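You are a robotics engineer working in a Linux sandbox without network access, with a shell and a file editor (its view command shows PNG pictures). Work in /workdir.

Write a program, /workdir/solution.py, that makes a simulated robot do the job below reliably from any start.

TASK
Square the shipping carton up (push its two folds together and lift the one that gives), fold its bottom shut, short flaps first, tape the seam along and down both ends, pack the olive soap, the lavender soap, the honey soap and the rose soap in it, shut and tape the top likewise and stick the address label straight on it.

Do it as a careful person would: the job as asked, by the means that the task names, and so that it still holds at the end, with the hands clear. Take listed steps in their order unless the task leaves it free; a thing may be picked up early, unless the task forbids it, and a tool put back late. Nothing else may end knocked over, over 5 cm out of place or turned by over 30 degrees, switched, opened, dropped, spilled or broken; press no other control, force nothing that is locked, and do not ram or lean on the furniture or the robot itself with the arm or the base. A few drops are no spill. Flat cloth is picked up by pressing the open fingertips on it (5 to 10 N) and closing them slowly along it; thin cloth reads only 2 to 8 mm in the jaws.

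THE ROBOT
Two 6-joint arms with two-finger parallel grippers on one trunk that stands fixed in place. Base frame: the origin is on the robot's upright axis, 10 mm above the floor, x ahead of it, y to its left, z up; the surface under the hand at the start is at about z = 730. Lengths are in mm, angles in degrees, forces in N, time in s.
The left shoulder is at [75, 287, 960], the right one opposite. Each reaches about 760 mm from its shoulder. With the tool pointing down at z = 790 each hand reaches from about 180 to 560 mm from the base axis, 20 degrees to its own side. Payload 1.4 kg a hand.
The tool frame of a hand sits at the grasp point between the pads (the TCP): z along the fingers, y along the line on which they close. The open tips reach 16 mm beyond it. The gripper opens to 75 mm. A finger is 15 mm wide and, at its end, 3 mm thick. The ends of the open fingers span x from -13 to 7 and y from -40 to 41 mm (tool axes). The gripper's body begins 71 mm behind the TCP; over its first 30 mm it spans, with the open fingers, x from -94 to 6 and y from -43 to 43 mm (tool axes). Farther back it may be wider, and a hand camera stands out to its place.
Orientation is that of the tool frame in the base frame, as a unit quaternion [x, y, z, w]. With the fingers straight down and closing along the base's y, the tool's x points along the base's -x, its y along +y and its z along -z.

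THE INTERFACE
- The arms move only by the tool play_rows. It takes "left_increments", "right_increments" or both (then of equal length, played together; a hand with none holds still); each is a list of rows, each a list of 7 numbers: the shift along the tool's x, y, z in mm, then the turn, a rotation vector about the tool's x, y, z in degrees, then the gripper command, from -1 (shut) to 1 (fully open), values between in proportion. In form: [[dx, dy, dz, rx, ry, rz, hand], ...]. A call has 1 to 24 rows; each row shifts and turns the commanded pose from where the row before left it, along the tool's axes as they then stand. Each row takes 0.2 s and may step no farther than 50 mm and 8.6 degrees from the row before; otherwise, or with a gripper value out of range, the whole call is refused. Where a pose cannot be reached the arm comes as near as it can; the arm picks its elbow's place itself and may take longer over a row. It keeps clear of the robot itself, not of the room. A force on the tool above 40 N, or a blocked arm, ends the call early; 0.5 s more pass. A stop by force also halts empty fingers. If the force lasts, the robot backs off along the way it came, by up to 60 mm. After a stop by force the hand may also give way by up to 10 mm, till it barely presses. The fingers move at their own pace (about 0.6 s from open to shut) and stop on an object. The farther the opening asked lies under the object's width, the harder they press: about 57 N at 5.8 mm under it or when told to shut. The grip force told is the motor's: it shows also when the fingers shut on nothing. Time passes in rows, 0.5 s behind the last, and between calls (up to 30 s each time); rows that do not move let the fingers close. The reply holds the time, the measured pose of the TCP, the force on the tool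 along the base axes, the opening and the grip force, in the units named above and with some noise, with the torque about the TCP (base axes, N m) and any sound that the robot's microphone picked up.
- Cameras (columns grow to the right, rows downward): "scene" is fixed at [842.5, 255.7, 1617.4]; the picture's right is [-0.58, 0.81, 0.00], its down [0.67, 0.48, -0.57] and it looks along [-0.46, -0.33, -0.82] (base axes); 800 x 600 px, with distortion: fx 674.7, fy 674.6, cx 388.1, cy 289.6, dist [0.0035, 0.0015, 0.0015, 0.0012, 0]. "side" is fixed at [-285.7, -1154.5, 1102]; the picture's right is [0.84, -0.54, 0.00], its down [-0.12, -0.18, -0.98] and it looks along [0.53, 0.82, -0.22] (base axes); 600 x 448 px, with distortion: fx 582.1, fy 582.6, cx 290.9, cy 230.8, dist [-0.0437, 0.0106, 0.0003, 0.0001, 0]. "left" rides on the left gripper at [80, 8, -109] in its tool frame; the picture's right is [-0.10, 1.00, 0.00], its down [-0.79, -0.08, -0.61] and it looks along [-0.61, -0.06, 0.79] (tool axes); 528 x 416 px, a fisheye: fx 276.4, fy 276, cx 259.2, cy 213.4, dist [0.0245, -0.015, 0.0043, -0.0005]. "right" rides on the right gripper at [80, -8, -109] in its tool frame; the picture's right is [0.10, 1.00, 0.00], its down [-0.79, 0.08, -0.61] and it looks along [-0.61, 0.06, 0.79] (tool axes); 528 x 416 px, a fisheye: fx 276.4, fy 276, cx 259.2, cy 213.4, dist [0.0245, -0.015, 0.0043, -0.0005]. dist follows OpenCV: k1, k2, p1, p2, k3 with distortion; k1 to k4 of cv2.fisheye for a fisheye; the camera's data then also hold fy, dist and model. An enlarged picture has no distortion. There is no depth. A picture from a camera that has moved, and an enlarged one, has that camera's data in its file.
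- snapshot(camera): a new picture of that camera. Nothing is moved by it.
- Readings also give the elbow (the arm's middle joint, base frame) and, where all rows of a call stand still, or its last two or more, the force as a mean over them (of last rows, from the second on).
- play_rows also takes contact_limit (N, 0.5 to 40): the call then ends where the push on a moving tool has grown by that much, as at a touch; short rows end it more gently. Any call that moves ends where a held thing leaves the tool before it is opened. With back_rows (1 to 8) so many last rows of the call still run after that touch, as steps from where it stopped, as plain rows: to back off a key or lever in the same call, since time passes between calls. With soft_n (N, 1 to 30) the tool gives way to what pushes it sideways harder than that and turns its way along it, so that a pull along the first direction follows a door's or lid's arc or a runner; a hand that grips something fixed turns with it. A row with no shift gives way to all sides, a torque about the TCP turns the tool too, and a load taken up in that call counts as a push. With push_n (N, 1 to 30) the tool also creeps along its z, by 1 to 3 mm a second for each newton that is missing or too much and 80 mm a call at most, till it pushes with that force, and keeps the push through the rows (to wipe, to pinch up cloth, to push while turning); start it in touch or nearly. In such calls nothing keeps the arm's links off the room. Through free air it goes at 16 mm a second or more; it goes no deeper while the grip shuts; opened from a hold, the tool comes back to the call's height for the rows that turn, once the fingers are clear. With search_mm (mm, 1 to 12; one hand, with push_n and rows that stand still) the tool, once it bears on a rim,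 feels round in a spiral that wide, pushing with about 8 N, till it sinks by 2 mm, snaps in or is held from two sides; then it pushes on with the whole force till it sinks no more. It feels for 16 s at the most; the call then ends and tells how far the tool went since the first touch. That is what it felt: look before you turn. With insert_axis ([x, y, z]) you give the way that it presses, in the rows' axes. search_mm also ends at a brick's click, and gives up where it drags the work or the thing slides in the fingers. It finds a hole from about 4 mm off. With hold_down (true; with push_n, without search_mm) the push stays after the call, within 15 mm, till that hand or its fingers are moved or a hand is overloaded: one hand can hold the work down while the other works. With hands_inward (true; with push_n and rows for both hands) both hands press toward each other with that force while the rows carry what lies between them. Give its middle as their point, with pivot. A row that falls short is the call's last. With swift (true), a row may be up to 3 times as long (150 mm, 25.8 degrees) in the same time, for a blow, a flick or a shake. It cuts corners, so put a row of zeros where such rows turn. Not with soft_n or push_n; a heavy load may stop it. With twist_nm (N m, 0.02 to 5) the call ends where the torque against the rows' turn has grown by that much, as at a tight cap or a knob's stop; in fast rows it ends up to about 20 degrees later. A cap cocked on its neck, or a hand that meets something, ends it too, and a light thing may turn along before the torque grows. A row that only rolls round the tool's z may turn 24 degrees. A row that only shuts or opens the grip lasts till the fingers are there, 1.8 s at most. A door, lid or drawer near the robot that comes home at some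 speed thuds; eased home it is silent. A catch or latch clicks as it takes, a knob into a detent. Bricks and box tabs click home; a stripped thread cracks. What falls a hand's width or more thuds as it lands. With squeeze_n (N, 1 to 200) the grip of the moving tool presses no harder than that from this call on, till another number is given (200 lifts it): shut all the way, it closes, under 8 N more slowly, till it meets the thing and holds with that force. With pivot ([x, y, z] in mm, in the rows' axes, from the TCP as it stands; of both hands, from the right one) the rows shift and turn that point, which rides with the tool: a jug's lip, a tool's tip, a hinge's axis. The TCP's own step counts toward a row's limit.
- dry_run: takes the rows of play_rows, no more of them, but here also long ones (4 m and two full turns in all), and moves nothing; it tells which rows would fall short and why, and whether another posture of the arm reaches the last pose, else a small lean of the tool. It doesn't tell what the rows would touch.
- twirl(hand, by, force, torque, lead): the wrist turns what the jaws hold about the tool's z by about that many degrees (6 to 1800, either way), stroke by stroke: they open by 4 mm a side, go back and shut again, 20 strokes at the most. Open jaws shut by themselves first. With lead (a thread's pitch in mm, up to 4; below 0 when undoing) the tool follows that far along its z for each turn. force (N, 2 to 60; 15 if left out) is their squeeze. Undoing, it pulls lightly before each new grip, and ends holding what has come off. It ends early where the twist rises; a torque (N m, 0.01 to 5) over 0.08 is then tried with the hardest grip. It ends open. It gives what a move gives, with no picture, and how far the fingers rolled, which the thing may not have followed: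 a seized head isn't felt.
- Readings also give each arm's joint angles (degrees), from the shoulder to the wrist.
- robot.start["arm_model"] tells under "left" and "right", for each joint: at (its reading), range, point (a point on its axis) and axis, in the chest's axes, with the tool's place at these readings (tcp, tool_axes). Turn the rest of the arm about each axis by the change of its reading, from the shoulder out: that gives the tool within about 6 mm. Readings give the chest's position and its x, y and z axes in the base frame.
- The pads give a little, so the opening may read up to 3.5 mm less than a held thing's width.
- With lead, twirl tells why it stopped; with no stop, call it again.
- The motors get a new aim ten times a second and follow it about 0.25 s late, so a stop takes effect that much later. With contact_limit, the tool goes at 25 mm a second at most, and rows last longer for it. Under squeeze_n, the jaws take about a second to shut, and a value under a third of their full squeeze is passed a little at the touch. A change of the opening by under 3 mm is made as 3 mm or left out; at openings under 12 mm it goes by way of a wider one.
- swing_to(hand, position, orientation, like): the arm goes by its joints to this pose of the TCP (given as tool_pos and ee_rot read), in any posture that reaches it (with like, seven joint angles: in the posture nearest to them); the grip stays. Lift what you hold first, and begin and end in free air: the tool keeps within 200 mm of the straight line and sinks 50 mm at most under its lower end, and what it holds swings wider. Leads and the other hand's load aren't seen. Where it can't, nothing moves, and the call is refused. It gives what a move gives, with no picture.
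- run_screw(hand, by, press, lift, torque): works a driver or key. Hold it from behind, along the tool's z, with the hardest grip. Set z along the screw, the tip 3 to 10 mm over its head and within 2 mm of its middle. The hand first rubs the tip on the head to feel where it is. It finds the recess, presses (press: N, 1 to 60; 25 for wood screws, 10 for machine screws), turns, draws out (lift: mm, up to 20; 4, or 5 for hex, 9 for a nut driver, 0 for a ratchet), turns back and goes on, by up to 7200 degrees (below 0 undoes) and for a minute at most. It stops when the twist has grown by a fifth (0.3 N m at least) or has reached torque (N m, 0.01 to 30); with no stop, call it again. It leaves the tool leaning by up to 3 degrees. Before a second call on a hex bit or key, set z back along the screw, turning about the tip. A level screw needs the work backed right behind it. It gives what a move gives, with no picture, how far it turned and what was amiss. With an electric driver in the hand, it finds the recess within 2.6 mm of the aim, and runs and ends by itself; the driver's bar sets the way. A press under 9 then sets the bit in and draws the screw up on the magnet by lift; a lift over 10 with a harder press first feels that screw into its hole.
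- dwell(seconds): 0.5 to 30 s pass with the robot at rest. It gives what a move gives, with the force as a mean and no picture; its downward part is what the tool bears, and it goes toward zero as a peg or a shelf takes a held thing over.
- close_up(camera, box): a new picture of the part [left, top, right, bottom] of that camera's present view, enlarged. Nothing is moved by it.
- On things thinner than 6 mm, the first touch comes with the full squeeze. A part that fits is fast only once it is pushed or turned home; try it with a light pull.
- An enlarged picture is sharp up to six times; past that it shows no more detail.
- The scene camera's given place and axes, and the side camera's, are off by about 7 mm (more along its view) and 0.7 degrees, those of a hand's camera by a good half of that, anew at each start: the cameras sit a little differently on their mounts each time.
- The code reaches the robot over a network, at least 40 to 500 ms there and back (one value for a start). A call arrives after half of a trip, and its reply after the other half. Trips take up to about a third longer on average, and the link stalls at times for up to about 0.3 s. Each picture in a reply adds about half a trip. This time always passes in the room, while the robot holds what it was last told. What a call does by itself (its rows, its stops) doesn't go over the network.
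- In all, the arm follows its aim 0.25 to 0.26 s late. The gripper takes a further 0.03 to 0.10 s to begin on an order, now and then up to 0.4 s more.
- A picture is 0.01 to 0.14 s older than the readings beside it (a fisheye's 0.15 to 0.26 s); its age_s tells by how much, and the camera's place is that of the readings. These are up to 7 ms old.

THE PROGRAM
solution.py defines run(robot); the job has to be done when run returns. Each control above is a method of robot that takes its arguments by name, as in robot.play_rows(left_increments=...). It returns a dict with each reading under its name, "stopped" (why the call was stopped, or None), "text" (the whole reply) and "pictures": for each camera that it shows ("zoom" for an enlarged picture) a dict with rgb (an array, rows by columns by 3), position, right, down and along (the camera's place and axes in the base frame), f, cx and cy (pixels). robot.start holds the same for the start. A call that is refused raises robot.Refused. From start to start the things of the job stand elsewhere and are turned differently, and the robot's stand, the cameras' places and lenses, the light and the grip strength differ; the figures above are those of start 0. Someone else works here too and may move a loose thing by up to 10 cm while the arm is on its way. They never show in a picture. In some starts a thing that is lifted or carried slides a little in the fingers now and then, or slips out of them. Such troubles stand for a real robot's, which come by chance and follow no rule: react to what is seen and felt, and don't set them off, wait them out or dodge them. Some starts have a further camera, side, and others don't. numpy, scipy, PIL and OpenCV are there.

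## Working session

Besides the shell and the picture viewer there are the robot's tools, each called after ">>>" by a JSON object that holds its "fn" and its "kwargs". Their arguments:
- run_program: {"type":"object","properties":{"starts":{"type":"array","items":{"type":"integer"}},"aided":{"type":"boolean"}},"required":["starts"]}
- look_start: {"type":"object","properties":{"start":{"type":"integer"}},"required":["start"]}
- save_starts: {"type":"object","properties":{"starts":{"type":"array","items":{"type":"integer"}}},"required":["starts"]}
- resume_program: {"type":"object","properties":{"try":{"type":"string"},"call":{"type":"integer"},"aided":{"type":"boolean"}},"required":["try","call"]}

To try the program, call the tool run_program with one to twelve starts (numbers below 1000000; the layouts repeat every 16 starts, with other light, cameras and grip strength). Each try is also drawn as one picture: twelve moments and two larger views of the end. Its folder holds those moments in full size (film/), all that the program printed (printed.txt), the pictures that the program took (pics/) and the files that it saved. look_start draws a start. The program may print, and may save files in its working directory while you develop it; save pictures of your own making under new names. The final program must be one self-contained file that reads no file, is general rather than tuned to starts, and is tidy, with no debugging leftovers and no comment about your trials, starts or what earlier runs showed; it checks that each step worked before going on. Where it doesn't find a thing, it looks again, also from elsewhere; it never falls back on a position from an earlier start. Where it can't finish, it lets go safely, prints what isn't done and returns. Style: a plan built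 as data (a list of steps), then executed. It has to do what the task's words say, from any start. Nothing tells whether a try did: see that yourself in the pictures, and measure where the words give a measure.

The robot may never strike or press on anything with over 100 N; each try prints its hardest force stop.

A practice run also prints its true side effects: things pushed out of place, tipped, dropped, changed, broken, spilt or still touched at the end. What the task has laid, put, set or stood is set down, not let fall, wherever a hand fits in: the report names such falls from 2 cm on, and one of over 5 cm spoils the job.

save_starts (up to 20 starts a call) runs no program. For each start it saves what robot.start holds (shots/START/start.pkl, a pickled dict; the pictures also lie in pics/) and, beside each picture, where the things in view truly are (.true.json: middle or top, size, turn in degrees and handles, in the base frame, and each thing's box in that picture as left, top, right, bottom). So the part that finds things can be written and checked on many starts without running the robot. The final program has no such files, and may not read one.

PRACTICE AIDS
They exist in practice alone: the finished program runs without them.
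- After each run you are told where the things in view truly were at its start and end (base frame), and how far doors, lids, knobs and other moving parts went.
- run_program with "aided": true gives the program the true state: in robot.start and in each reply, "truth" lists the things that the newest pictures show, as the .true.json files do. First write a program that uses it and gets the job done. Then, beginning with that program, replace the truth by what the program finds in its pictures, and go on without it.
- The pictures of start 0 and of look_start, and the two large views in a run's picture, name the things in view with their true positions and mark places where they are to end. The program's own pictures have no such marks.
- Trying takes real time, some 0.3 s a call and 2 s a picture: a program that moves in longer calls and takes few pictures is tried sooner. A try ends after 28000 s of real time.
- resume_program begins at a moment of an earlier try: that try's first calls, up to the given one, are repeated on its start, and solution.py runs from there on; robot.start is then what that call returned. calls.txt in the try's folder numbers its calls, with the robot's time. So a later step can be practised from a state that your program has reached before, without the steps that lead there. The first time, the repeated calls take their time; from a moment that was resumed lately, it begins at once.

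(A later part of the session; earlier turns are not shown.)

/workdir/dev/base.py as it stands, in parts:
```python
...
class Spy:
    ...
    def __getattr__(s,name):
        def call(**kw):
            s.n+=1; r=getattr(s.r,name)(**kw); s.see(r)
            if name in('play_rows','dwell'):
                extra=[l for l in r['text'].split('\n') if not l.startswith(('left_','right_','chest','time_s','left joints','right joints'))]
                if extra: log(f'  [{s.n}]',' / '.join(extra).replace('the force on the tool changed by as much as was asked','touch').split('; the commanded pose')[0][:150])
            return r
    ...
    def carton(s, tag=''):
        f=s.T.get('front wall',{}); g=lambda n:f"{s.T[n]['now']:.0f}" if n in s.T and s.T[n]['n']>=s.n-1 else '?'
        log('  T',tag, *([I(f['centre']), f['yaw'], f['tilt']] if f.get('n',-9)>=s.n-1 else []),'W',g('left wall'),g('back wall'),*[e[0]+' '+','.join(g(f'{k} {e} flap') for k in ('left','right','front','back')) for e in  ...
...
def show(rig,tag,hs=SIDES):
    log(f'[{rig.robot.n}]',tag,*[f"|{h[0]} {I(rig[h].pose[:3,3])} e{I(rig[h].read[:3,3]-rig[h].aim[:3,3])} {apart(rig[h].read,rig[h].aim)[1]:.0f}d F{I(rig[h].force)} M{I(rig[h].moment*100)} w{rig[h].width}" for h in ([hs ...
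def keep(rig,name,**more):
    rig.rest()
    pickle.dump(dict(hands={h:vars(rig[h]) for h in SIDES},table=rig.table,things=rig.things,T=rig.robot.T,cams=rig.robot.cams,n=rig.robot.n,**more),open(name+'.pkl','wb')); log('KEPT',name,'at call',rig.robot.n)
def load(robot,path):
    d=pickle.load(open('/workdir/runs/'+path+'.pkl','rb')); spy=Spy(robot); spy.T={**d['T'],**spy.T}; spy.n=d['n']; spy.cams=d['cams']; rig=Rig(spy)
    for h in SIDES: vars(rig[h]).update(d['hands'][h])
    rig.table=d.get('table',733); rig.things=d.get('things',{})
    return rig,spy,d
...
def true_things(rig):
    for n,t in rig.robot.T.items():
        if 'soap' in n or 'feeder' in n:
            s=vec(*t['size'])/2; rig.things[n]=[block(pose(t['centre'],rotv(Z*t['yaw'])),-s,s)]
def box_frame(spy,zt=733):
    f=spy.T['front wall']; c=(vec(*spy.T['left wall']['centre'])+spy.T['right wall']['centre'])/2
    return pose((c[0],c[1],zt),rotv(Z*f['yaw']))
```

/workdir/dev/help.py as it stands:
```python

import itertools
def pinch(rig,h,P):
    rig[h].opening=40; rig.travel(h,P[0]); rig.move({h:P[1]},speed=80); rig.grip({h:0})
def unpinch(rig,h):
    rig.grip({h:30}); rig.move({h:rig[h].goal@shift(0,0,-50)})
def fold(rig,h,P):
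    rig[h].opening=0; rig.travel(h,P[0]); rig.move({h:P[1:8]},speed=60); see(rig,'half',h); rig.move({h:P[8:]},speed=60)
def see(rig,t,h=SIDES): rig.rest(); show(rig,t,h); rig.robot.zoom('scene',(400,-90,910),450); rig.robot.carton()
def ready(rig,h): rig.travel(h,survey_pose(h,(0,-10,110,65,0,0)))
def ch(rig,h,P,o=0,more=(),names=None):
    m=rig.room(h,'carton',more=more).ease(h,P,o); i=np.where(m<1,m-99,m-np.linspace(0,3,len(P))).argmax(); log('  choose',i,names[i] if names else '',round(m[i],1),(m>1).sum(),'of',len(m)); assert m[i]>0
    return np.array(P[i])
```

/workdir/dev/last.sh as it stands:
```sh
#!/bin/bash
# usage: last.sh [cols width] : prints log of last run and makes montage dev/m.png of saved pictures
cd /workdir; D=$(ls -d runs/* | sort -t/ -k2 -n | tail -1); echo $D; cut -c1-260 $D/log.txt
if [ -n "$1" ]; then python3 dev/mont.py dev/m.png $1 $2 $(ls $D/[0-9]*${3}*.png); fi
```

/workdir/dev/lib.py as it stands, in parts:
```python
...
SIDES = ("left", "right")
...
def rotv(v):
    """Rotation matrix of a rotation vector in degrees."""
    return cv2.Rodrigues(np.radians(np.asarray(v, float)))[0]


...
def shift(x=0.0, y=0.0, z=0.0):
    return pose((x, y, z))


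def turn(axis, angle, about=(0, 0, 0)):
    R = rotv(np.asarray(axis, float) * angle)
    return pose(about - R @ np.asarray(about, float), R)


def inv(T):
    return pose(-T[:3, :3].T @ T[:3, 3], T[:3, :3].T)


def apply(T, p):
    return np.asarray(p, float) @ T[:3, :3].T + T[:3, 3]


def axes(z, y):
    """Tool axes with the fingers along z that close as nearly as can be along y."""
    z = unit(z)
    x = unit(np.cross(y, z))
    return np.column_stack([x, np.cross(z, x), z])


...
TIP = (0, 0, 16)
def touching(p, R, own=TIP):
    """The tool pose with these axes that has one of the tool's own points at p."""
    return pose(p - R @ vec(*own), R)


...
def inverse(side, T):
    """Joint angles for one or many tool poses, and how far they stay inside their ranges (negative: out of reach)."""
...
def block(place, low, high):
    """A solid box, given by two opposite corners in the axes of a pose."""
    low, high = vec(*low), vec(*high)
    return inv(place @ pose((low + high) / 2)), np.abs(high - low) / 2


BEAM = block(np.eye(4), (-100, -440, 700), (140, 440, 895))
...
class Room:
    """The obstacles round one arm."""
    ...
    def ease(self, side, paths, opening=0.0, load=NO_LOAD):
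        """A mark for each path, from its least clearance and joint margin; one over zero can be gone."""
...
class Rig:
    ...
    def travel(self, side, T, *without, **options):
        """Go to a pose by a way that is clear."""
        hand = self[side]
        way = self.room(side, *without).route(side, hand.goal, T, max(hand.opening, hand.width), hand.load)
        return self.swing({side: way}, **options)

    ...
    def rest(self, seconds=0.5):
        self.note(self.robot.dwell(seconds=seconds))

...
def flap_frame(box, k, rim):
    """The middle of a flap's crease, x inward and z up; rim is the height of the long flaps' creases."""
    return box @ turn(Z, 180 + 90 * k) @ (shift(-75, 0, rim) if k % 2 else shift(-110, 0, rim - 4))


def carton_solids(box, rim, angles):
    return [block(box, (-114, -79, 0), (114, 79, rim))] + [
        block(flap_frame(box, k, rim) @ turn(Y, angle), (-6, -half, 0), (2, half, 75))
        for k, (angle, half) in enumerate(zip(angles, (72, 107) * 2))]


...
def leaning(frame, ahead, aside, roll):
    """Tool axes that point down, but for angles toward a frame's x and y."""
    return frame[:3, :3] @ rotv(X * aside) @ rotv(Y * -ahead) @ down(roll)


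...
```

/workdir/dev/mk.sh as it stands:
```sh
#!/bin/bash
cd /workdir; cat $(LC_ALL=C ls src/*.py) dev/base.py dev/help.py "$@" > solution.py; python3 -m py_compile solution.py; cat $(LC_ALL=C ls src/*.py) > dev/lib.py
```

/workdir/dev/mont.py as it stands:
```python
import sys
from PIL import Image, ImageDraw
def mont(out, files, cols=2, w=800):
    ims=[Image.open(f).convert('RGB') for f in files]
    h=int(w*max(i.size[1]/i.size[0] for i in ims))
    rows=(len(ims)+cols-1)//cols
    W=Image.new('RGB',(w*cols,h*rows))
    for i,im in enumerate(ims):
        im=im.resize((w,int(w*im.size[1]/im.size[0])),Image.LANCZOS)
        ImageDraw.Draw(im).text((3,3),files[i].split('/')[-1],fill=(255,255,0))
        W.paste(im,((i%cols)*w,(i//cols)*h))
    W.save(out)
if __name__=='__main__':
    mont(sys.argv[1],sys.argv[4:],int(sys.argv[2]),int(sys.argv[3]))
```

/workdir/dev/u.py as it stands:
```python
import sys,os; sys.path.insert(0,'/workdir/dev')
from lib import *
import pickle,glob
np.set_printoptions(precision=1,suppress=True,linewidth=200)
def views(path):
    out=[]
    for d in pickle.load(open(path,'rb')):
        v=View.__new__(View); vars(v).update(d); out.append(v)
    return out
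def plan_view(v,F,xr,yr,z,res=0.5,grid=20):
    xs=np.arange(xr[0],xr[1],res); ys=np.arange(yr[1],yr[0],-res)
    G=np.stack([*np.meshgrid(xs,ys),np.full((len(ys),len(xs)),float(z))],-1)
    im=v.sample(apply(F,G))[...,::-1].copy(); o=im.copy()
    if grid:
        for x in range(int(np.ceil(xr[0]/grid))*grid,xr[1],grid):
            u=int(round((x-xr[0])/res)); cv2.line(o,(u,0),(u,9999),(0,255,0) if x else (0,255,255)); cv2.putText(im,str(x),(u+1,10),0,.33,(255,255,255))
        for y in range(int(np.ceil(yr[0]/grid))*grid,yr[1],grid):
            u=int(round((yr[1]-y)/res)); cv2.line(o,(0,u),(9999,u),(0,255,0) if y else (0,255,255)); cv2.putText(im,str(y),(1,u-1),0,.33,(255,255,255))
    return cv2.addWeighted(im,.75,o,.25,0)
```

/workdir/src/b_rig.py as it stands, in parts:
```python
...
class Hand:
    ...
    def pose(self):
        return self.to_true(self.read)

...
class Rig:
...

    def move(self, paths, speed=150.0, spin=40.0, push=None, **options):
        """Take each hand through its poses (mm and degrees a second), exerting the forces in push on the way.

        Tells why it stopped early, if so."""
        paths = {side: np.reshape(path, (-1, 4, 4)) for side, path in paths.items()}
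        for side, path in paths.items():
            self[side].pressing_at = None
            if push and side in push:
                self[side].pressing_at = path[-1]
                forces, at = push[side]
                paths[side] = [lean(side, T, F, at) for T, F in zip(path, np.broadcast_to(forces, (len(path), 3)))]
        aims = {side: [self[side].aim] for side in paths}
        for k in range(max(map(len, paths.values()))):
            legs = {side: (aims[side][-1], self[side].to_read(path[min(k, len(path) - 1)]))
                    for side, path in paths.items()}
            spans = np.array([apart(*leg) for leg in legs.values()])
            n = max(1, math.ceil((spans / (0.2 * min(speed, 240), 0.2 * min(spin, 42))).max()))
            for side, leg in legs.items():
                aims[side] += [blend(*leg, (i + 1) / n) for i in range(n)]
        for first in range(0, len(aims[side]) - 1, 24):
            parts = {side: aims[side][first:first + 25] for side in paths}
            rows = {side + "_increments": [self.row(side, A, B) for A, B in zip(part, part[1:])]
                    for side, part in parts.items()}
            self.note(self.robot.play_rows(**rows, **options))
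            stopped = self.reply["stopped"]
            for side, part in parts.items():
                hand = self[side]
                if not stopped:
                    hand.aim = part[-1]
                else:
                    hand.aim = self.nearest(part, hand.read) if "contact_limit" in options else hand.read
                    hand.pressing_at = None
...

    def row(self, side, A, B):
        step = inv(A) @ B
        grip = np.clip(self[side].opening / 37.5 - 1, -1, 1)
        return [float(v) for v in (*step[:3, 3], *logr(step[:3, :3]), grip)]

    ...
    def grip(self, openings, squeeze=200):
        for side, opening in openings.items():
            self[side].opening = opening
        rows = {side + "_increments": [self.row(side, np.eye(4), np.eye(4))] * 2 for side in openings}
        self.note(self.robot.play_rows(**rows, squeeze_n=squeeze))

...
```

View /workdir/dev/m.png

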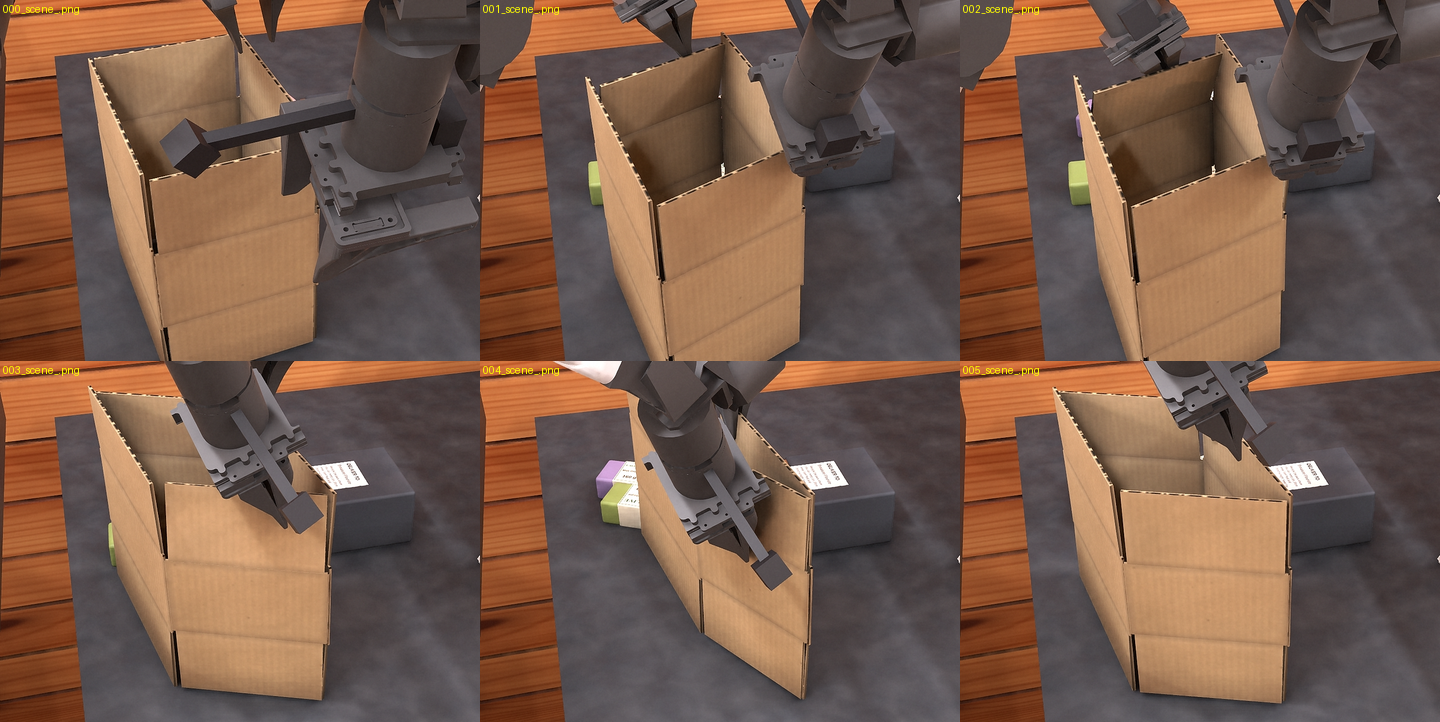

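```bash
cd /workdir && cut -c1-200 runs/018_start7/log.txt; sed -n '/^def run/,$p' runs/018_start7/solution.py; cut -c1-200 runs/019_start7/log.txt | head -12; sed -i "s/'left joints','right joints'))/'left joints','right joints','stops so far'))/" dev/base.py
```

```text
[33, 36, 44, 54]
[14, 22, 32, 41]
[209] 50 |l 385,21,954 e0,4,1 1d F-2,4,2 M-5,-4,-3 w0.0 |r 400,-147,950 e0,-10,-3 4d F1,-5,2 M1,1,1 w0.0
  T  278,-45,855 -75.0 90 W 84 96 b 56,14,-5,1 t ?,0,?,0
[213] 100 |l 391,-1,912 e5,1,7 1d F0,3,14 M25,-28,11 w0.0 |r 401,-118,906 e2,0,0 1d F1,-1,4 M10,4,-3 w0.0
  T  266,7,855 -78.0 90 W 84 96 b 36,11,-1,-1 t ?,0,?,2
[216] 125 |l 410,0,902 e24,-5,21 7d F-3,7,25 M61,-26,8 w0.0 |r 402,-121,883 e2,4,3 1d F2,-2,6 M43,34,-1 w0.0
  T  283,13,855 -78.0 91 W 83 97 b 36,16,-2,1 t ?,0,?,14
[219] 140 |l 424,1,897 e40,-13,29 12d F-1,6,28 M70,-23,5 w0.0 |r 402,-132,868 e1,2,1 1d F0,-2,3 M29,10,-8 w0.0
  T  293,15,857 -78.0 93 W 83 97 b 36,15,-2,1 t ?,0,?,18
[222] free |l 386,14,1018 e1,1,0 1d F-2,1,-1 M-1,-4,2 w0.0 |r 401,-132,1017 e0,1,0 1d F-2,-1,-2 M-5,-2,1 w0.0
  T  277,14,855 -76.0 90 W 83 97 b 36,4,-2,1 t ?,0,?,7
KEPT short at call 224
def run(robot):
    rig,spy,d=load(robot,'017_start7/up'); L,R=rig['left'],rig['right']
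    B=pose((393,-60,733),rotv(Z*-84)); u=B[:3,0]; w=B[:3,1]; mid=apply(B,(0,0,180))
    def see(t,h=SIDES): rig.rest(); show(rig,t,h); spy.zoom('scene',mid,450); spy.carton()
    sg={'left':-1,'right':1}
    def at(h,a,r=60,off=7):
        s=sg[h]; z=-s*u*sn(30)-Z*cs(30)
        return tip(apply(B,(s*(110-r*sn(a)+off*cs(a)),0,162.5+r*cs(a)+off*sn(a))),axes(z,np.cross(z,s*u)))
    for h in SIDES: log([int(margin(h,[at(h,a)])) for a in (-15,45,90,140)])
    rig.move({'left':shift(-60,60,40)@L.goal}); L.opening=R.opening=0
    rig.swing({h:shift(0,0,40)@at(h,-15) for h in SIDES}); rig.move({h:at(h,-15) for h in SIDES})
    for A in (range(-10,51,10),range(60,101,10),(110,120,125),(130,140)):
        rig.move({h:[at(h,a) for a in A] for h in SIDES},speed=50); see(A[-1])
    rig.move({h:shift(0,0,150)@at(h,140) for h in SIDES}); see('free')
    keep(rig,'short')
[211] f1 |l 376,68,957 e-5,17,-2 5d F-1,3,0 M11,-36,-27 w2.5 |r 431,-114,931 e37,7,43 13d F-4,-7,24 M-8,97,10 w0.0
  T  337,-22,854 -56.0 90 W 62 118 b 5,26,0,-11 t 1,-4,?,14
   margin right 5
[220] swap |l 356,49,1001 e0,0,-1 1d F1,-1,-1 M0,-2,-2 w29.5 |r 472,-79,962 e0,0,-1 1d F-3,-1,-1 M-2,2,-3 w0.0
  T  333,-49,855 -62.0 90 W 69 111 b 0,11,-1,-2 t 1,-1,?,1
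[224] f2 |l 384,-3,895 e1,-3,3 1d F0,0,3 M-10,-6,2 w0.0 |r 472,-79,962 e0,0,-1 1d F-4,-1,-1 M0,2,-1 w0.0
  T  379,-165,855 -49.0 90 W 75 105 b 4,11,-1,-2 t 1,?,-1,1
[228] free |l 310,299,991 e4,-1,-2 1d F1,0,0 M2,-3,-7 w0.0 |r 472,-79,962 e0,0,-1 1d F-3,0,-1 M-2,-3,-3 w0.0
  T  379,-165,855 -49.0 90 W 75 105 b 1,11,-1,-2 t 1,?,-1,1
19.997657249573948
[231] yaw |l 310,299,991 e4,-1,-2 1d F1,0,0 M-2,-1,-2 w0.0 |r 402,-186,962 e-1,1,-2 1d F2,0,1 M1,0,6 w0.0
  T  300,-76,855 -103.0 90 W 75 105 b 1,11,-1,-2 t ?,-1,-1,1
```

```bash
cd /workdir && python3 - <<'EOF'
s=open('src/b_rig.py').read()
s=s.replace('''    def move(self, paths, speed=150.0, spin=40.0, push=None, **options):
        """Take each hand through its poses (mm and degrees a second), exerting the forces in push on the way.
''','''    def move(self, paths, speed=150.0, spin=40.0, push=None, opening=None, **options):
        """Take each hand through its poses (mm and degrees a second), exerting the forces in push on the way
        and coming gradually to a new opening.
''')
s=s.replace('''        for first in range(0, len(aims[side]) - 1, 24):
            parts = {side: aims[side][first:first + 25] for side in paths}
            rows = {side + "_increments": [self.row(side, A, B) for A, B in zip(part, part[1:])]
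                    for side, part in parts.items()}
''','''        n = len(aims[side]) - 1
        change = {side: 0 if opening is None else (opening - self[side].opening) / n for side in paths}
        for first in range(0, n, 24):
            parts = {side: aims[side][first:first + 25] for side in paths}
            rows = {side + "_increments": [self.row(side, A, B, change[side]) for A, B in zip(part, part[1:])]
                    for side, part in parts.items()}
''')
s=s.replace('''    def row(self, side, A, B):
        step = inv(A) @ B
''','''    def row(self, side, A, B, wider=0.0):
        step = inv(A) @ B
        self[side].opening += wider
''')
open('src/b_rig.py','w').write(s)
EOF
cat > dev/exp.py <<'EOF'
def bend_paths(flap, end=60):
    out=[]
    for tilt in (0,-15,15,-30,30):
        for s in (1,-1):
            R=axes(-Z, s*flap[:3,0]); y=np.sign(R[:,0]@flap[:3,1])
            for off in (25,0,45,-25):
                P=[touching(apply(flap,(-2,y*off,75)),R@rotv(Y*tilt),(-6,0,depth)) for depth in (45,-8)]
                out.append(P+[flap@turn(Y,a)@inv(flap)@P[1] for a in np.linspace(0,end,9)[1:]])
    return out
def run(robot):
    rig,spy,d=load(robot,'017_start7/up'); L,R=rig['left'],rig['right']; true_things(rig)
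    B=pose((393,-60,733),rotv(Z*-84)); H=166.5; A=[0,0,0,0]
    def upd(): rig.things['carton']=carton_solids(B,H,A)
    upd(); rig.grip({'left':0}); rig.move({'left':shift(-20,10,0)@L.pose},speed=60); B=shift(-20,10,0)@B; unpinch(rig,'left'); see(rig,'free')
    if not globals().get('OFFLINE'): B=box_frame(spy)
    upd(); ready(rig,'left')
    for k,h in ((2,'right'),(0,'left')):
        S=carton_solids(B,H,A); F=flap_frame(B,k,H); P=ch(rig,h,bend_paths(F),more=[S[j+1] for j in range(4) if j!=k],names=list(itertools.product((0,-15,15,-30,30),(1,-1),(25,0,45,-25))))
        pinch(rig,h,P); rig.move({h:P[2:]},spin=30); see(rig,'bent',h)
        s=-np.sign(P[1][:3,1]@F[:3,0]); y=apply(inv(F)@P[1],TIP)[1]
        def at(a,t,o=50,r=51): return touching(apply(F@turn(Y,a),(-4,y,r)),rotv(F[:3,1]*t)@P[1][:3,:3],(0,s*o/2,16))
        rig[h].opening=12; rig.move({h:[at(62,60),]},speed=25,opening=50); see(rig,'opened',h)
        rig.move({h:[at(a,t) for a,t in zip(np.linspace(62,114,7),np.linspace(60,15,7))]},spin=30); see(rig,'down',h)
        rig.move({h:pose(Z*130)@rig[h].goal}); A[k]=90; upd(); ready(rig,h); see(rig,'off',h)
        if not globals().get('OFFLINE'): B=box_frame(spy)
    keep(rig,'short',B=B)
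EOF
dev/mk.sh dev/exp.py && python3 dev/fake.py 017_start7/up
```

```text
[209] free |l 427,-11,1008 e0,0,0 0d F0,0,0 M0,0,0 w30.0 |r 406,-290,992 e0,0,0 0d F0,0,0 M0,0,0 w74.9
  choose 12 (-15, -1, 25) -2.5 0 of 40Traceback (most recent call last):
  File "/workdir/dev/fake.py", line 20, in <module>
    f=Fake(pickle.load(open('/workdir/runs/'+sys.argv[1]+'.pkl','rb'))); S.run(f); print('robot s',round(f.t))
                                                                         ~~~~~^^^
  File "/workdir/solution.py", line 825, in run
    S=carton_solids(B,H,A); F=flap_frame(B,k,H); P=ch(rig,h,bend_paths(F),more=[S[j+1] for j in range(4) if j!=k],names=list(itertools.product((0,-15,15,-30,30),(1,-1),(25,0,45,-25))))
                                                   ~~^^^^^^^^^^^^^^^^^^^^^^^^^^^^^^^^^^^^^^^^^^^^^^^^^^^^^^^^^^^^^^^^^^^^^^^^^^^^^^^^^^^^^^^^^^^^^^^^^^^^^^^^^^^^^^^^^^^^^^^^^^^^^^^^^^^
  File "/workdir/solution.py", line 806, in ch
    m=rig.room(h,'carton',more=more).ease(h,P,o); i=np.where(m<1,m-99,m-np.linspace(0,3,len(P))).argmax(); log('  choose',i,names[i] if names else '',round(m[i],1),(m>1).sum(),'of',len(m)); assert m[i]>0
                                                                                                                                                                                                     ^^^^^^
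AssertionError
```

```bash
cd /workdir && cat > dev/t.py <<'EOF'
from u import *
import itertools
def bend_paths(flap, end, opts):
    out=[]
    for tilt,s,off in opts:
                R=axes(-Z, s*flap[:3,0]); y=np.sign(R[:,0]@flap[:3,1])
                P=[touching(apply(flap,(-2,y*off,75)),R@rotv(Y*tilt),(-6,0,depth)) for depth in (45,-8)]
                out.append(P+[flap@turn(Y,a)@inv(flap)@P[1] for a in np.linspace(0,end,5)[1:]])
    return out
opts=list(itertools.product((0,-15,15,-30,30,-45,45),(1,-1),(25,0,45,-25,-45)))
H=166.5
for c in ((380,-50,-90),(450,-150,-90),(420,-300,-90),(420,-100,-45),(420,-100,0)):
  B=pose((c[0],c[1],733),rotv(Z*c[2])); S=carton_solids(B,H,[0]*4)
  for k in (0,2):
    for h in SIDES:
      o=[]
      for end in (45,55,62):
        P=np.array(bend_paths(flap_frame(B,k,H),end,opts)); e=Room(733,[BEAM]+[S[j+1] for j in range(4) if j!=k]).ease(h,P); i=e.argmax()
        o+=[opts[i],round(e[i]),round(inverse(h,P[i])[1].min()),'|']
      print(c,k,h[0],*o)
EOF
cd dev && python3 t.py
```

```text
(380, -50, -90) 0 l (45, -1, 0) -2 -1 | (45, -1, 0) -2 -1 | (45, -1, 0) -2 -1 |
(380, -50, -90) 0 r (-30, 1, 0) 16 10 | (-45, 1, 0) 3 22 | (-45, 1, -45) -14 17 |
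(380, -50, -90) 2 l (-45, -1, 0) 7 9 | (-45, -1, -25) -11 -7 | (45, 1, -45) -17 -11 |
(380, -50, -90) 2 r (-30, -1, 0) 17 11 | (-30, -1, 0) 6 11 | (45, 1, -45) 0 0 |
(450, -150, -90) 0 l (45, -1, -45) -56 -37 | (45, -1, -45) -56 -37 | (45, -1, -45) -56 -37 |
(450, -150, -90) 0 r (-30, 1, 0) 22 37 | (-30, 1, 0) 6 28 | (-30, 1, 0) -7 22 |
(450, -150, -90) 2 l (45, 1, -45) -21 -14 | (45, 1, 0) -33 -22 | (45, 1, 0) -45 -30 |
(450, -150, -90) 2 r (-30, -1, 0) 22 26 | (-30, -1, 0) 6 26 | (-15, -1, 25) -2 3 |
(420, -300, -90) 0 l (45, -1, -45) -160 -107 | (45, -1, -45) -160 -107 | (45, -1, -45) -160 -107 |
(420, -300, -90) 0 r (-30, 1, 0) 22 37 | (-15, 1, 25) 14 18 | (0, 1, 45) -1 0 |
(420, -300, -90) 2 l (45, 1, -45) -109 -73 | (45, 1, -45) -128 -85 | (45, 1, -45) -140 -93 |
(420, -300, -90) 2 r (-30, -1, 0) 22 37 | (-15, -1, 25) 14 18 | (0, -1, 45) -1 0 |
(420, -100, -45) 0 l (45, 1, 45) -130 -86 | (45, 1, 45) -130 -86 | (45, 1, 45) -130 -86 |
(420, -100, -45) 0 r (-30, 1, 0) 22 30 | (-15, 1, 25) 12 8 | (-15, 1, 25) -1 8 |
(420, -100, -45) 2 l (45, -1, 45) -71 -47 | (45, -1, 45) -79 -53 | (45, -1, 45) -85 -57 |
(420, -100, -45) 2 r (-30, -1, 0) 22 38 | (-15, -1, 25) 8 10 | (-15, -1, -25) -2 -1 |
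(420, -100, 0) 0 l (45, 1, -45) -7 -5 | (45, 1, -45) -7 -5 | (45, 1, -45) -7 -5 |
(420, -100, 0) 0 r (45, -1, -45) -1 -1 | (45, -1, -45) -1 -1 | (45, -1, -45) -1 -1 |
(420, -100, 0) 2 l (-45, 1, 0) 0 0 | (-45, 1, 0) -19 -12 | (-45, 1, 25) -31 -21 |
(420, -100, 0) 2 r (45, 1, 0) -2 -2 | (45, 1, 45) -11 -8 | (45, 1, 45) -24 -16 |
```

```bash
cd /workdir && sed -i "s/end=60/end=55/; s/(0,'left')/(0,'right')/; s/at(62,60)/at(57,55)/; s/linspace(62,114,7),np.linspace(60,15,7)/linspace(57,114,7),np.linspace(55,15,7)/; s/(45,-8)/(35,-8)/" dev/exp.py && dev/mk.sh dev/exp.py && python3 dev/fake.py 017_start7/up | grep choose
```

```text
  choose 29 (-30, -1, 0) 6.0 2 of 40
  choose 25 (-30, 1, 0) 5.7 1 of 40
```

>>> {"fn": "resume_program", "kwargs": {"try": "017_start7", "call": 204, "aided": true}}

```text
start 7: the program ran to its end; ended at 381 s after 41 calls; force stops 0; side effects: none; picture: runs/025_start7/film.png
truly, at the start (base frame, mm): shipping carton middle [412.0, -76.0, 735.0], turned -89.0 degrees; olive soap middle [323.0, 152.0, 750.0], turned 177.0 degrees; shipping carton inside top [372.0, -76.0, 812.0], turned -89.0 degrees; lavender soap middle [348.0, 287.0, 750.0], turned -26.0 degrees; honey soap middle [444.0, 115.0, 750.0], turned -3.0 degrees; rose soap middle [493.0, 283.0, 750.0], turned -161.0 degrees; address label middle [551.0, 151.0, 808.0], turned -89.0 degrees; shipping carton left bottom flap middle [331.0, -42.0, 742.0], turned to 0.0 degrees (shut 90.0, open 0.0); shipping carton front bottom flap middle [328.0, -77.0, 735.0], turned to 0.0 degrees (shut 90.0, open 0.0); shipping carton left wall middle [411.0, -41.0, 742.0], turned to 2.0 degrees (shut 90.0, open 0.0); shipping carton back bottom flap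 middle [330.0, -227.0, 744.0], turned to 0.0 degrees (shut 90.0, open 0.0); shipping carton left top flap middle [491.0, -39.0, 742.0], turned to 0.0 degrees (shut 90.0, open 0.0); label feeder middle [589.0, 152.0, 771.0], turned -89.0 degrees; shipping carton back wall middle [414.0, -226.0, 744.0], turned to 178.0 degrees (shut 90.0, open 0.0); shipping carton front top flap middle [496.0, -74.0, 735.0], turned to 0.0 degrees (shut 90.0, open 0.0); shipping carton right bottom flap middle [335.0, -262.0, 738.0], turned to -0.0 degrees (shut 90.0, open 0.0)
truly, at the end (base frame, mm): shipping carton middle [296.0, -60.0, 855.0], turned -74.0 degrees; olive soap middle [323.0, 152.0, 750.0], turned 177.0 degrees; shipping carton inside top [370.0, -39.0, 894.0], turned -74.0 degrees; lavender soap middle [348.0, 287.0, 750.0], turned -26.0 degrees; honey soap middle [444.0, 115.0, 750.0], turned -3.0 degrees; address label middle [551.0, 151.0, 808.0], turned -89.0 degrees; shipping carton right bottom flap middle [394.0, -116.0, 914.0], turned to 62.6 degrees (shut 90.0, open 0.0); shipping carton right wall middle [402.0, -149.0, 855.0], turned to 87.6 degrees (shut 90.0, open 0.0); shipping carton front bottom flap middle [297.0, -60.0, 939.0], turned to 1.1 degrees (shut 90.0, open 0.0); shipping carton right top flap middle [402.0, -149.0, 775.0], turned to 0.0 degrees (shut 90.0, open 0.0); shipping carton left wall middle [340.0, 66.0, 855.0], turned to 87.6 degrees (shut 90.0, open 0.0); shipping carton left bottom flap middle [347.0, 35.0, 918.0], turned to 56.3 degrees (shut 90.0, open 0.0); shipping carton back bottom flap middle [445.0, -23.0, 939.0], turned to 0.4 degrees (shut 90.0, open 0.0); shipping carton front top flap middle [296.0, -60.0,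 771.0], turned to -0.7 degrees (shut 90.0, open 0.0); shipping carton left top flap middle [340.0, 65.0, 775.0], turned to 1.2 degrees (shut 90.0, open 0.0); shipping carton back wall middle [445.0, -23.0, 855.0], turned to 92.4 degrees (shut 90.0, open 0.0)
truly, parts that move: shipping carton left bottom flap turns from 90 (shut) to 0 (open) degrees: 0 at the start, -0.9 to 105.5 on the way, 56.3 at the end; shipping carton front bottom flap turns from 90 (shut) to 0 (open) degrees: 0 at the start, 0 to 3.7 on the way, 1.1 at the end; shipping carton left wall turns from 90 (shut) to 0 (open) degrees: 2 at the start, 2 to 95.4 on the way, 87.6 at the end; shipping carton back bottom flap turns from 90 (shut) to 0 (open) degrees: 0 at the start, 0 to 13.5 on the way, 0.4 at the end; shipping carton left top flap turns from 90 (shut) to 0 (open) degrees: 0 at the start, 0 to 1.2 on the way, 1.2 at the end; shipping carton back wall turns from 90 (shut) to 0 (open) degrees: 178 at the start, 84.6 to 178 on the way, 92.4 at the end; shipping carton front top flap turns from 90 (shut) to 0 (open) degrees: 0 at the start, -0.9 to 1.6 on the way, -0.7 at the end; shipping carton right bottom flap turns from 90 (shut) to 0 (open) degrees: -0 at the start, -0 to 114.9 on the way, 62.6 at the end
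```

```bash
cd /workdir && dev/last.sh 3 440
```

```text
runs/025_start7
[209] free |l 428,-10,1008 e1,1,-1 1d F-1,1,-1 M1,-1,3 w29.5 |r 403,-289,992 e-2,1,1 1d F-1,0,0 M0,1,-6 w74.9
  T  294,-65,855 -82.0 90 W 92 88 b 0,-0,-0,0 t 1,0,?,-0
  choose 12 (-15, -1, 25) 6.5 2 of 40
[217] bent |r 332,2,932 e-1,2,-2 1d F-1,1,2 M-20,10,-2 w2.5
  T  303,-62,855 -79.0 90 W 88 92 b 54,-0,-0,0 t 1,?,1,1
[220] opened |r 335,-9,920 e-1,6,5 1d F-1,2,7 M-72,7,-2 w50.4
  T  304,-68,855 -79.0 90 W 88 92 b 45,-0,-0,0 t 1,?,1,1
[223] down |r 336,-3,898 e-1,20,12 6d F-2,-2,12 M47,26,5 w51.1
  T  305,-61,860 -79.0 90 W 88 92 b 106,-0,0,0 t 1,?,-0,2
[227] off |r 300,-297,992 e-6,3,-1 0d F2,0,1 M0,2,3 w50.0
  T  306,-74,855 -78.0 90 W 87 93 b 58,-0,0,0 t ?,0,-0,?
  choose 25 (-30, 1, 0) 6.1 1 of 40
[233] bent |r 390,-117,934 e-2,1,-1 0d F-1,-2,2 M9,14,2 w2.9
  T  299,-71,855 -75.0 90 W 88 92 b 57,55,0,0 t ?,0,0,1
[236] opened |r 389,-113,928 e-1,-10,13 6d F2,0,11 M64,81,-11 w49.7
  T  297,-67,855 -74.0 90 W 90 90 b 63,38,0,0 t ?,0,1,1
[239] down |r 391,-103,892 e3,-8,7 5d F-2,1,10 M-37,9,-14 w50.0
  T  300,-66,855 -74.0 90 W 90 90 b 56,115,4,0 t ?,0,-1,3
[243] off |r 302,-299,992 e-3,1,-1 1d F1,0,1 M-1,-2,-3 w50.0
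  T  296,-60,855 -74.0 90 W 88 92 b 56,63,1,0 t 1,0,-1,?
KEPT short at call 245
```

View /workdir/dev/m.png

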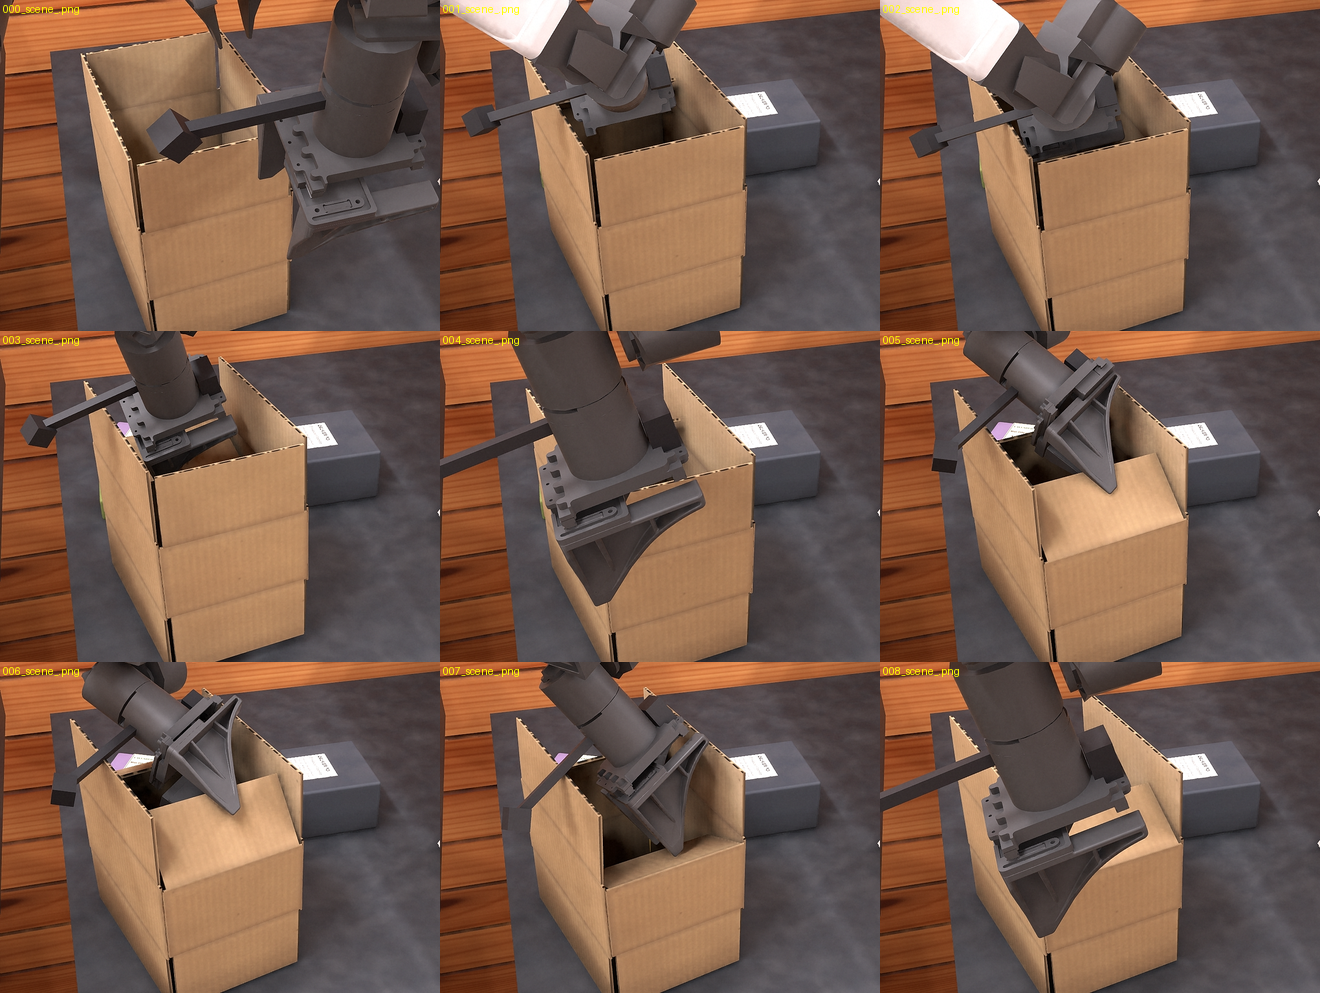

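```bash
cd /workdir
python3 - <<'EOF'
s=open('dev/exp.py').read()
i=s.index('def run(robot)')
open('dev/help.py','a').write(s[:i])
open('dev/exp.py','w').write('''def run(robot):
    rig,spy,d=load(robot,'025_start7/short'); L,R=rig['left'],rig['right']
    B=d['B']; H=166.5; A=[62,0,56,0]; h='right'
    def upd(): rig.things['carton']=carton_solids(B,H,A)
    upd(); F=flap_frame(B,0,H); S=carton_solids(B,H,A); R.opening=0
    att=list(itertools.product((0,-10,-20),(0,10,-10),(0,90,-90,180)))
    P=ch(rig,h,[[touching(apply(F@turn(Y,a),(-5,0,60)),leaning(F,*t)) for a in (45,60,75,90,105,120,135,150)] for t in att],more=[S[2],S[4],block(F,(-4,-75,-100),(0,75,4))],names=att)
    rig.travel(h,shift(0,0,30)@P[0]); rig.move({h:P[:7]},speed=50); see(rig,'135',h); rig.move({h:P[6::-1]},speed=80); see(rig,'off',h)
    rig.move({h:P},speed=50); see(rig,'150',h); rig.rest(5); rig.move({h:P[::-1]},speed=80); see(rig,'off',h)
    rig.move({h:shift(0,0,90)@R.goal})
    if not globals().get('OFFLINE'): B=box_frame(spy)
    upd(); S=carton_solids(B,H,A); F=flap_frame(B,1,H); P=ch(rig,h,bend_paths(F,36),more=[S[4]]); pinch(rig,h,P)
    for k in (5,9): rig.move({h:P[k-3:k+1]},spin=20); see(rig,k,h)
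''')
EOF
dev/mk.sh dev/exp.py && python3 dev/fake.py 025_start7/short | grep choose
```

```text
  choose 0 (0, 0, 0) 16.4 9 of 36
  choose 38  9.6 4 of 40
```

>>> {"fn": "resume_program", "kwargs": {"try": "025_start7", "call": 245, "aided": true}}

```text
start 7: the program ran to its end; ended at 429 s after 25 calls; force stops 0; side effects: so carton back bottom is still touched; picture: runs/026_start7/film.png
truly, at the start (base frame, mm): shipping carton middle [412.0, -76.0, 735.0], turned -89.0 degrees; olive soap middle [323.0, 152.0, 750.0], turned 177.0 degrees; shipping carton inside top [372.0, -76.0, 812.0], turned -89.0 degrees; lavender soap middle [348.0, 287.0, 750.0], turned -26.0 degrees; honey soap middle [444.0, 115.0, 750.0], turned -3.0 degrees; rose soap middle [493.0, 283.0, 750.0], turned -161.0 degrees; address label middle [551.0, 151.0, 808.0], turned -89.0 degrees; shipping carton left bottom flap middle [331.0, -42.0, 742.0], turned to 0.0 degrees (shut 90.0, open 0.0); shipping carton front bottom flap middle [328.0, -77.0, 735.0], turned to 0.0 degrees (shut 90.0, open 0.0); shipping carton left wall middle [411.0, -41.0, 742.0], turned to 2.0 degrees (shut 90.0, open 0.0); shipping carton back bottom flap middle [330.0, -227.0, 744.0], turned to 0.0 degrees (shut 90.0, open 0.0); shipping carton left top flap middle [491.0, -39.0, 742.0], turned to 0.0 degrees (shut 90.0, open 0.0); label feeder middle [589.0, 152.0, 771.0], turned -89.0 degrees; shipping carton back wall middle [414.0, -226.0, 744.0], turned to 178.0 degrees (shut 90.0, open 0.0); shipping carton front top flap middle [496.0, -74.0, 735.0], turned to 0.0 degrees (shut 90.0, open 0.0); shipping carton right bottom flap middle [335.0, -262.0, 738.0],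 turned to -0.0 degrees (shut 90.0, open 0.0)
truly, at the end (base frame, mm): shipping carton middle [283.0, -78.0, 851.0], turned -74.0 degrees; olive soap middle [323.0, 152.0, 750.0], turned 177.0 degrees; shipping carton inside top [356.0, -57.0, 892.0], turned -74.0 degrees; lavender soap middle [348.0, 287.0, 750.0], turned -26.0 degrees; honey soap middle [444.0, 115.0, 750.0], turned -3.0 degrees; rose soap middle [493.0, 283.0, 750.0], turned -161.0 degrees; address label middle [551.0, 151.0, 808.0], turned -89.0 degrees; shipping carton back bottom flap middle [426.0, -41.0, 938.0], turned to 5.9 degrees (shut 90.0, open 0.0); shipping carton left bottom flap middle [332.0, 21.0, 921.0], turned to 47.0 degrees (shut 90.0, open 0.0); shipping carton back wall middle [432.0, -40.0, 855.0], turned to 92.0 degrees (shut 90.0, open 0.0); shipping carton left wall middle [327.0, 49.0, 853.0], turned to 88.0 degrees (shut 90.0, open 0.0); shipping carton front bottom flap middle [282.0, -78.0, 935.0], turned to 1.0 degrees (shut 90.0, open 0.0); shipping carton right bottom flap middle [378.0, -130.0, 900.0], turned to 81.7 degrees (shut 90.0, open 0.0); shipping carton back top flap middle [434.0, -39.0, 771.0], turned to 0.0 degrees (shut 90.0, open 0.0); shipping carton left top flap middle [329.0, 49.0, 773.0], turned to 1.4 degrees (shut 90.0, open 0.0); shipping carton right wall middle [389.0, -166.0, 853.0], turned to 88.0 degrees (shut 90.0, open 0.0)
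truly, parts that move: shipping carton left bottom flap turns from 90 (shut) to 0 (open) degrees: 0 at the start, -0.9 to 105.5 on the way, 47 at the end; shipping carton front bottom flap turns from 90 (shut) to 0 (open) degrees: 0 at the start, 0 to 3.7 on the way, 1 at the end; shipping carton left wall turns from 90 (shut) to 0 (open) degrees: 2 at the start, 2 to 95.4 on the way, 88 at the end; shipping carton back bottom flap turns from 90 (shut) to 0 (open) degrees: 0 at the start, 0 to 13.5 on the way, 5.9 at the end; shipping carton left top flap turns from 90 (shut) to 0 (open) degrees: 0 at the start, 0 to 1.5 on the way, 1.4 at the end; shipping carton back wall turns from 90 (shut) to 0 (open) degrees: 178 at the start, 84.6 to 178 on the way, 92 at the end; shipping carton front top flap turns from 90 (shut) to 0 (open) degrees: 0 at the start, -0.9 to 1.6 on the way, -0.6 at the end; shipping carton right bottom flap turns from 90 (shut) to 0 (open) degrees: -0 at the start, -0 to 135.7 on the way, 81.7 at the end
```

```bash
cd /workdir && dev/last.sh 3 440
```

```text
runs/026_start7
  choose 0 (0, 0, 0) 16.4 9 of 36
[248] 135 |r 387,-106,873 e-1,-3,1 1d F0,0,4 M-8,1,-2 w0.0
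  T  295,-58,855 -74.0 90 W ? 92 b 56,134,1,0 t ?,0,-1,1
[251] off |r 390,-109,955 e-1,1,-3 1d F2,2,1 M0,2,-1 w0.0
  T  296,-59,855 -74.0 90 W 88 92 b 56,75,1,0 t ?,0,?,1
[254] 150 |r 390,-115,863 e-1,0,1 1d F0,1,3 M-1,2,1 w0.0
  T  300,-74,855 -74.0 90 W ? 92 b 56,136,1,0 t ?,0,-1,1
[258] off |r 391,-109,954 e0,1,-4 1d F0,0,-1 M0,-5,-2 w0.0
  T  300,-72,855 -74.0 90 W 88 92 b 45,81,1,0 t ?,0,?,1
  choose 38  8.5 3 of 40
[266] 5 |r 405,11,967 e-7,-3,-1 3d F2,0,13 M-221,93,21 w5.8
  T  288,-77,852 -74.0 88 W 88 92 b 46,81,1,6 t 1,?,?,0
[269] 9 |r 397,9,966 e3,1,8 2d F2,-5,16 M-170,127,13 w14.4
  T  283,-78,851 -74.0 88 W 88 92 b 47,82,1,6 t 1,?,?,0
```

View /workdir/dev/m.png

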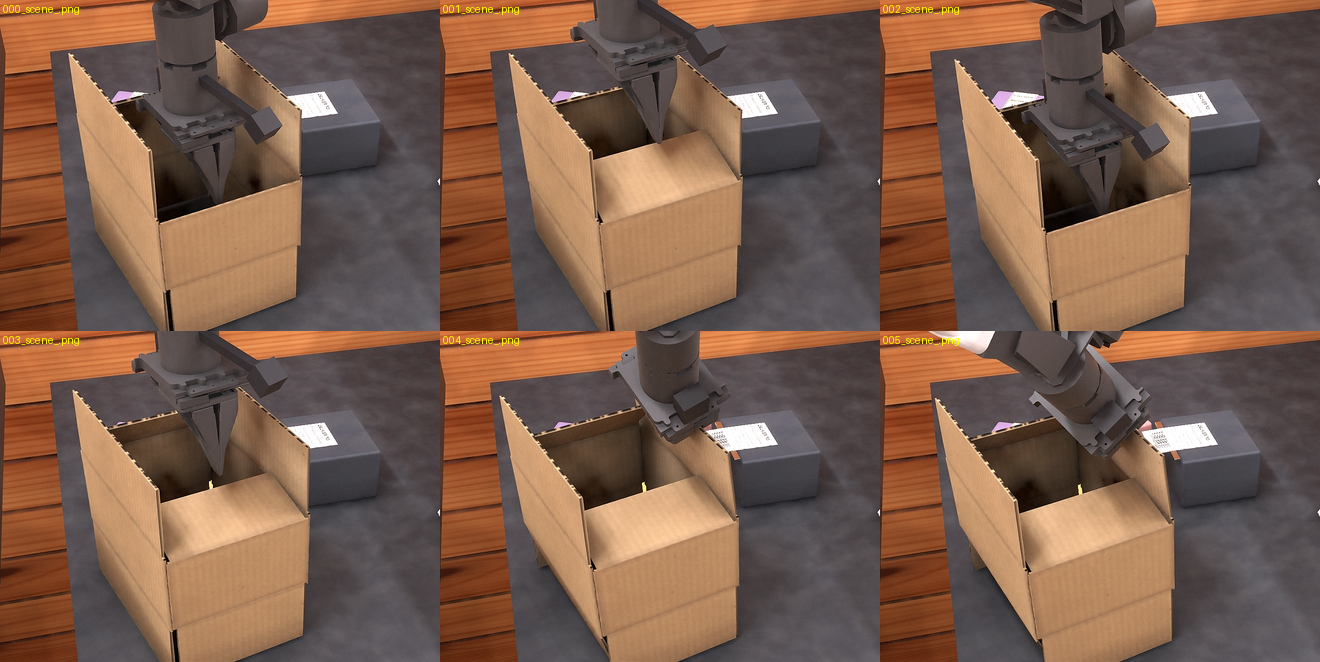

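```bash
cd /workdir
cat > dev/exp.py <<'EOF'
def tr(rig): rig.robot.close_up(camera='scene',box=[100,100,500,400]); rig.robot.carton()
def run(robot):
    rig,spy,d=load(robot,'025_start7/short'); L,R=rig['left'],rig['right']
    B=d['B']; H=166.5; A=[62,0,56,0]; h='right'; off=globals().get('OFFLINE')
    def upd(): rig.things['carton']=carton_solids(B,H,A)
    for k,holds in ((2,(4,10,30)),(0,(20,))):
        upd(); F=flap_frame(B,k,H); S=carton_solids(B,H,A); R.opening=0
        att=list(itertools.product((0,-10,-20),(0,10,-10,20,-20),(90,-90,180)))
        P=ch(rig,h,[[touching(apply(F@turn(Y,a),(-5,0,60)),leaning(F,*t)) for a in (45,60,75,90,105,120,137)] for t in att],more=[S[2],S[4],block(F,(-4,-75,-100),(0,75,4))],names=att)
        rig.travel(h,shift(0,0,30)@P[0])
        for t in holds:
            rig.move({h:P},speed=70); rig.rest(t); show(rig,t,h); rig.move({h:P[::-1]},speed=80)
            if not off: tr(rig)
        rig.move({h:shift(0,0,90)@R.goal})
        if not off: B=box_frame(spy)
    rig.rest(30); see(rig,'later',h); keep(rig,'short',B=B)
    upd(); S=carton_solids(B,H,A); F=flap_frame(B,1,H); P=ch(rig,h,bend_paths(F,42),more=[S[4]]); pinch(rig,h,P)
    for k in (5,9): rig.move({h:P[k-3:k+1]},spin=20); see(rig,k,h)
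EOF
dev/mk.sh dev/exp.py && python3 dev/fake.py 025_start7/short | grep choose
```

```text
  choose 32 (-20, 0, 180) 24.0 6 of 45
  choose 17 (-10, 0, 180) 13.5 6 of 45
  choose 38  9.3 4 of 40
```

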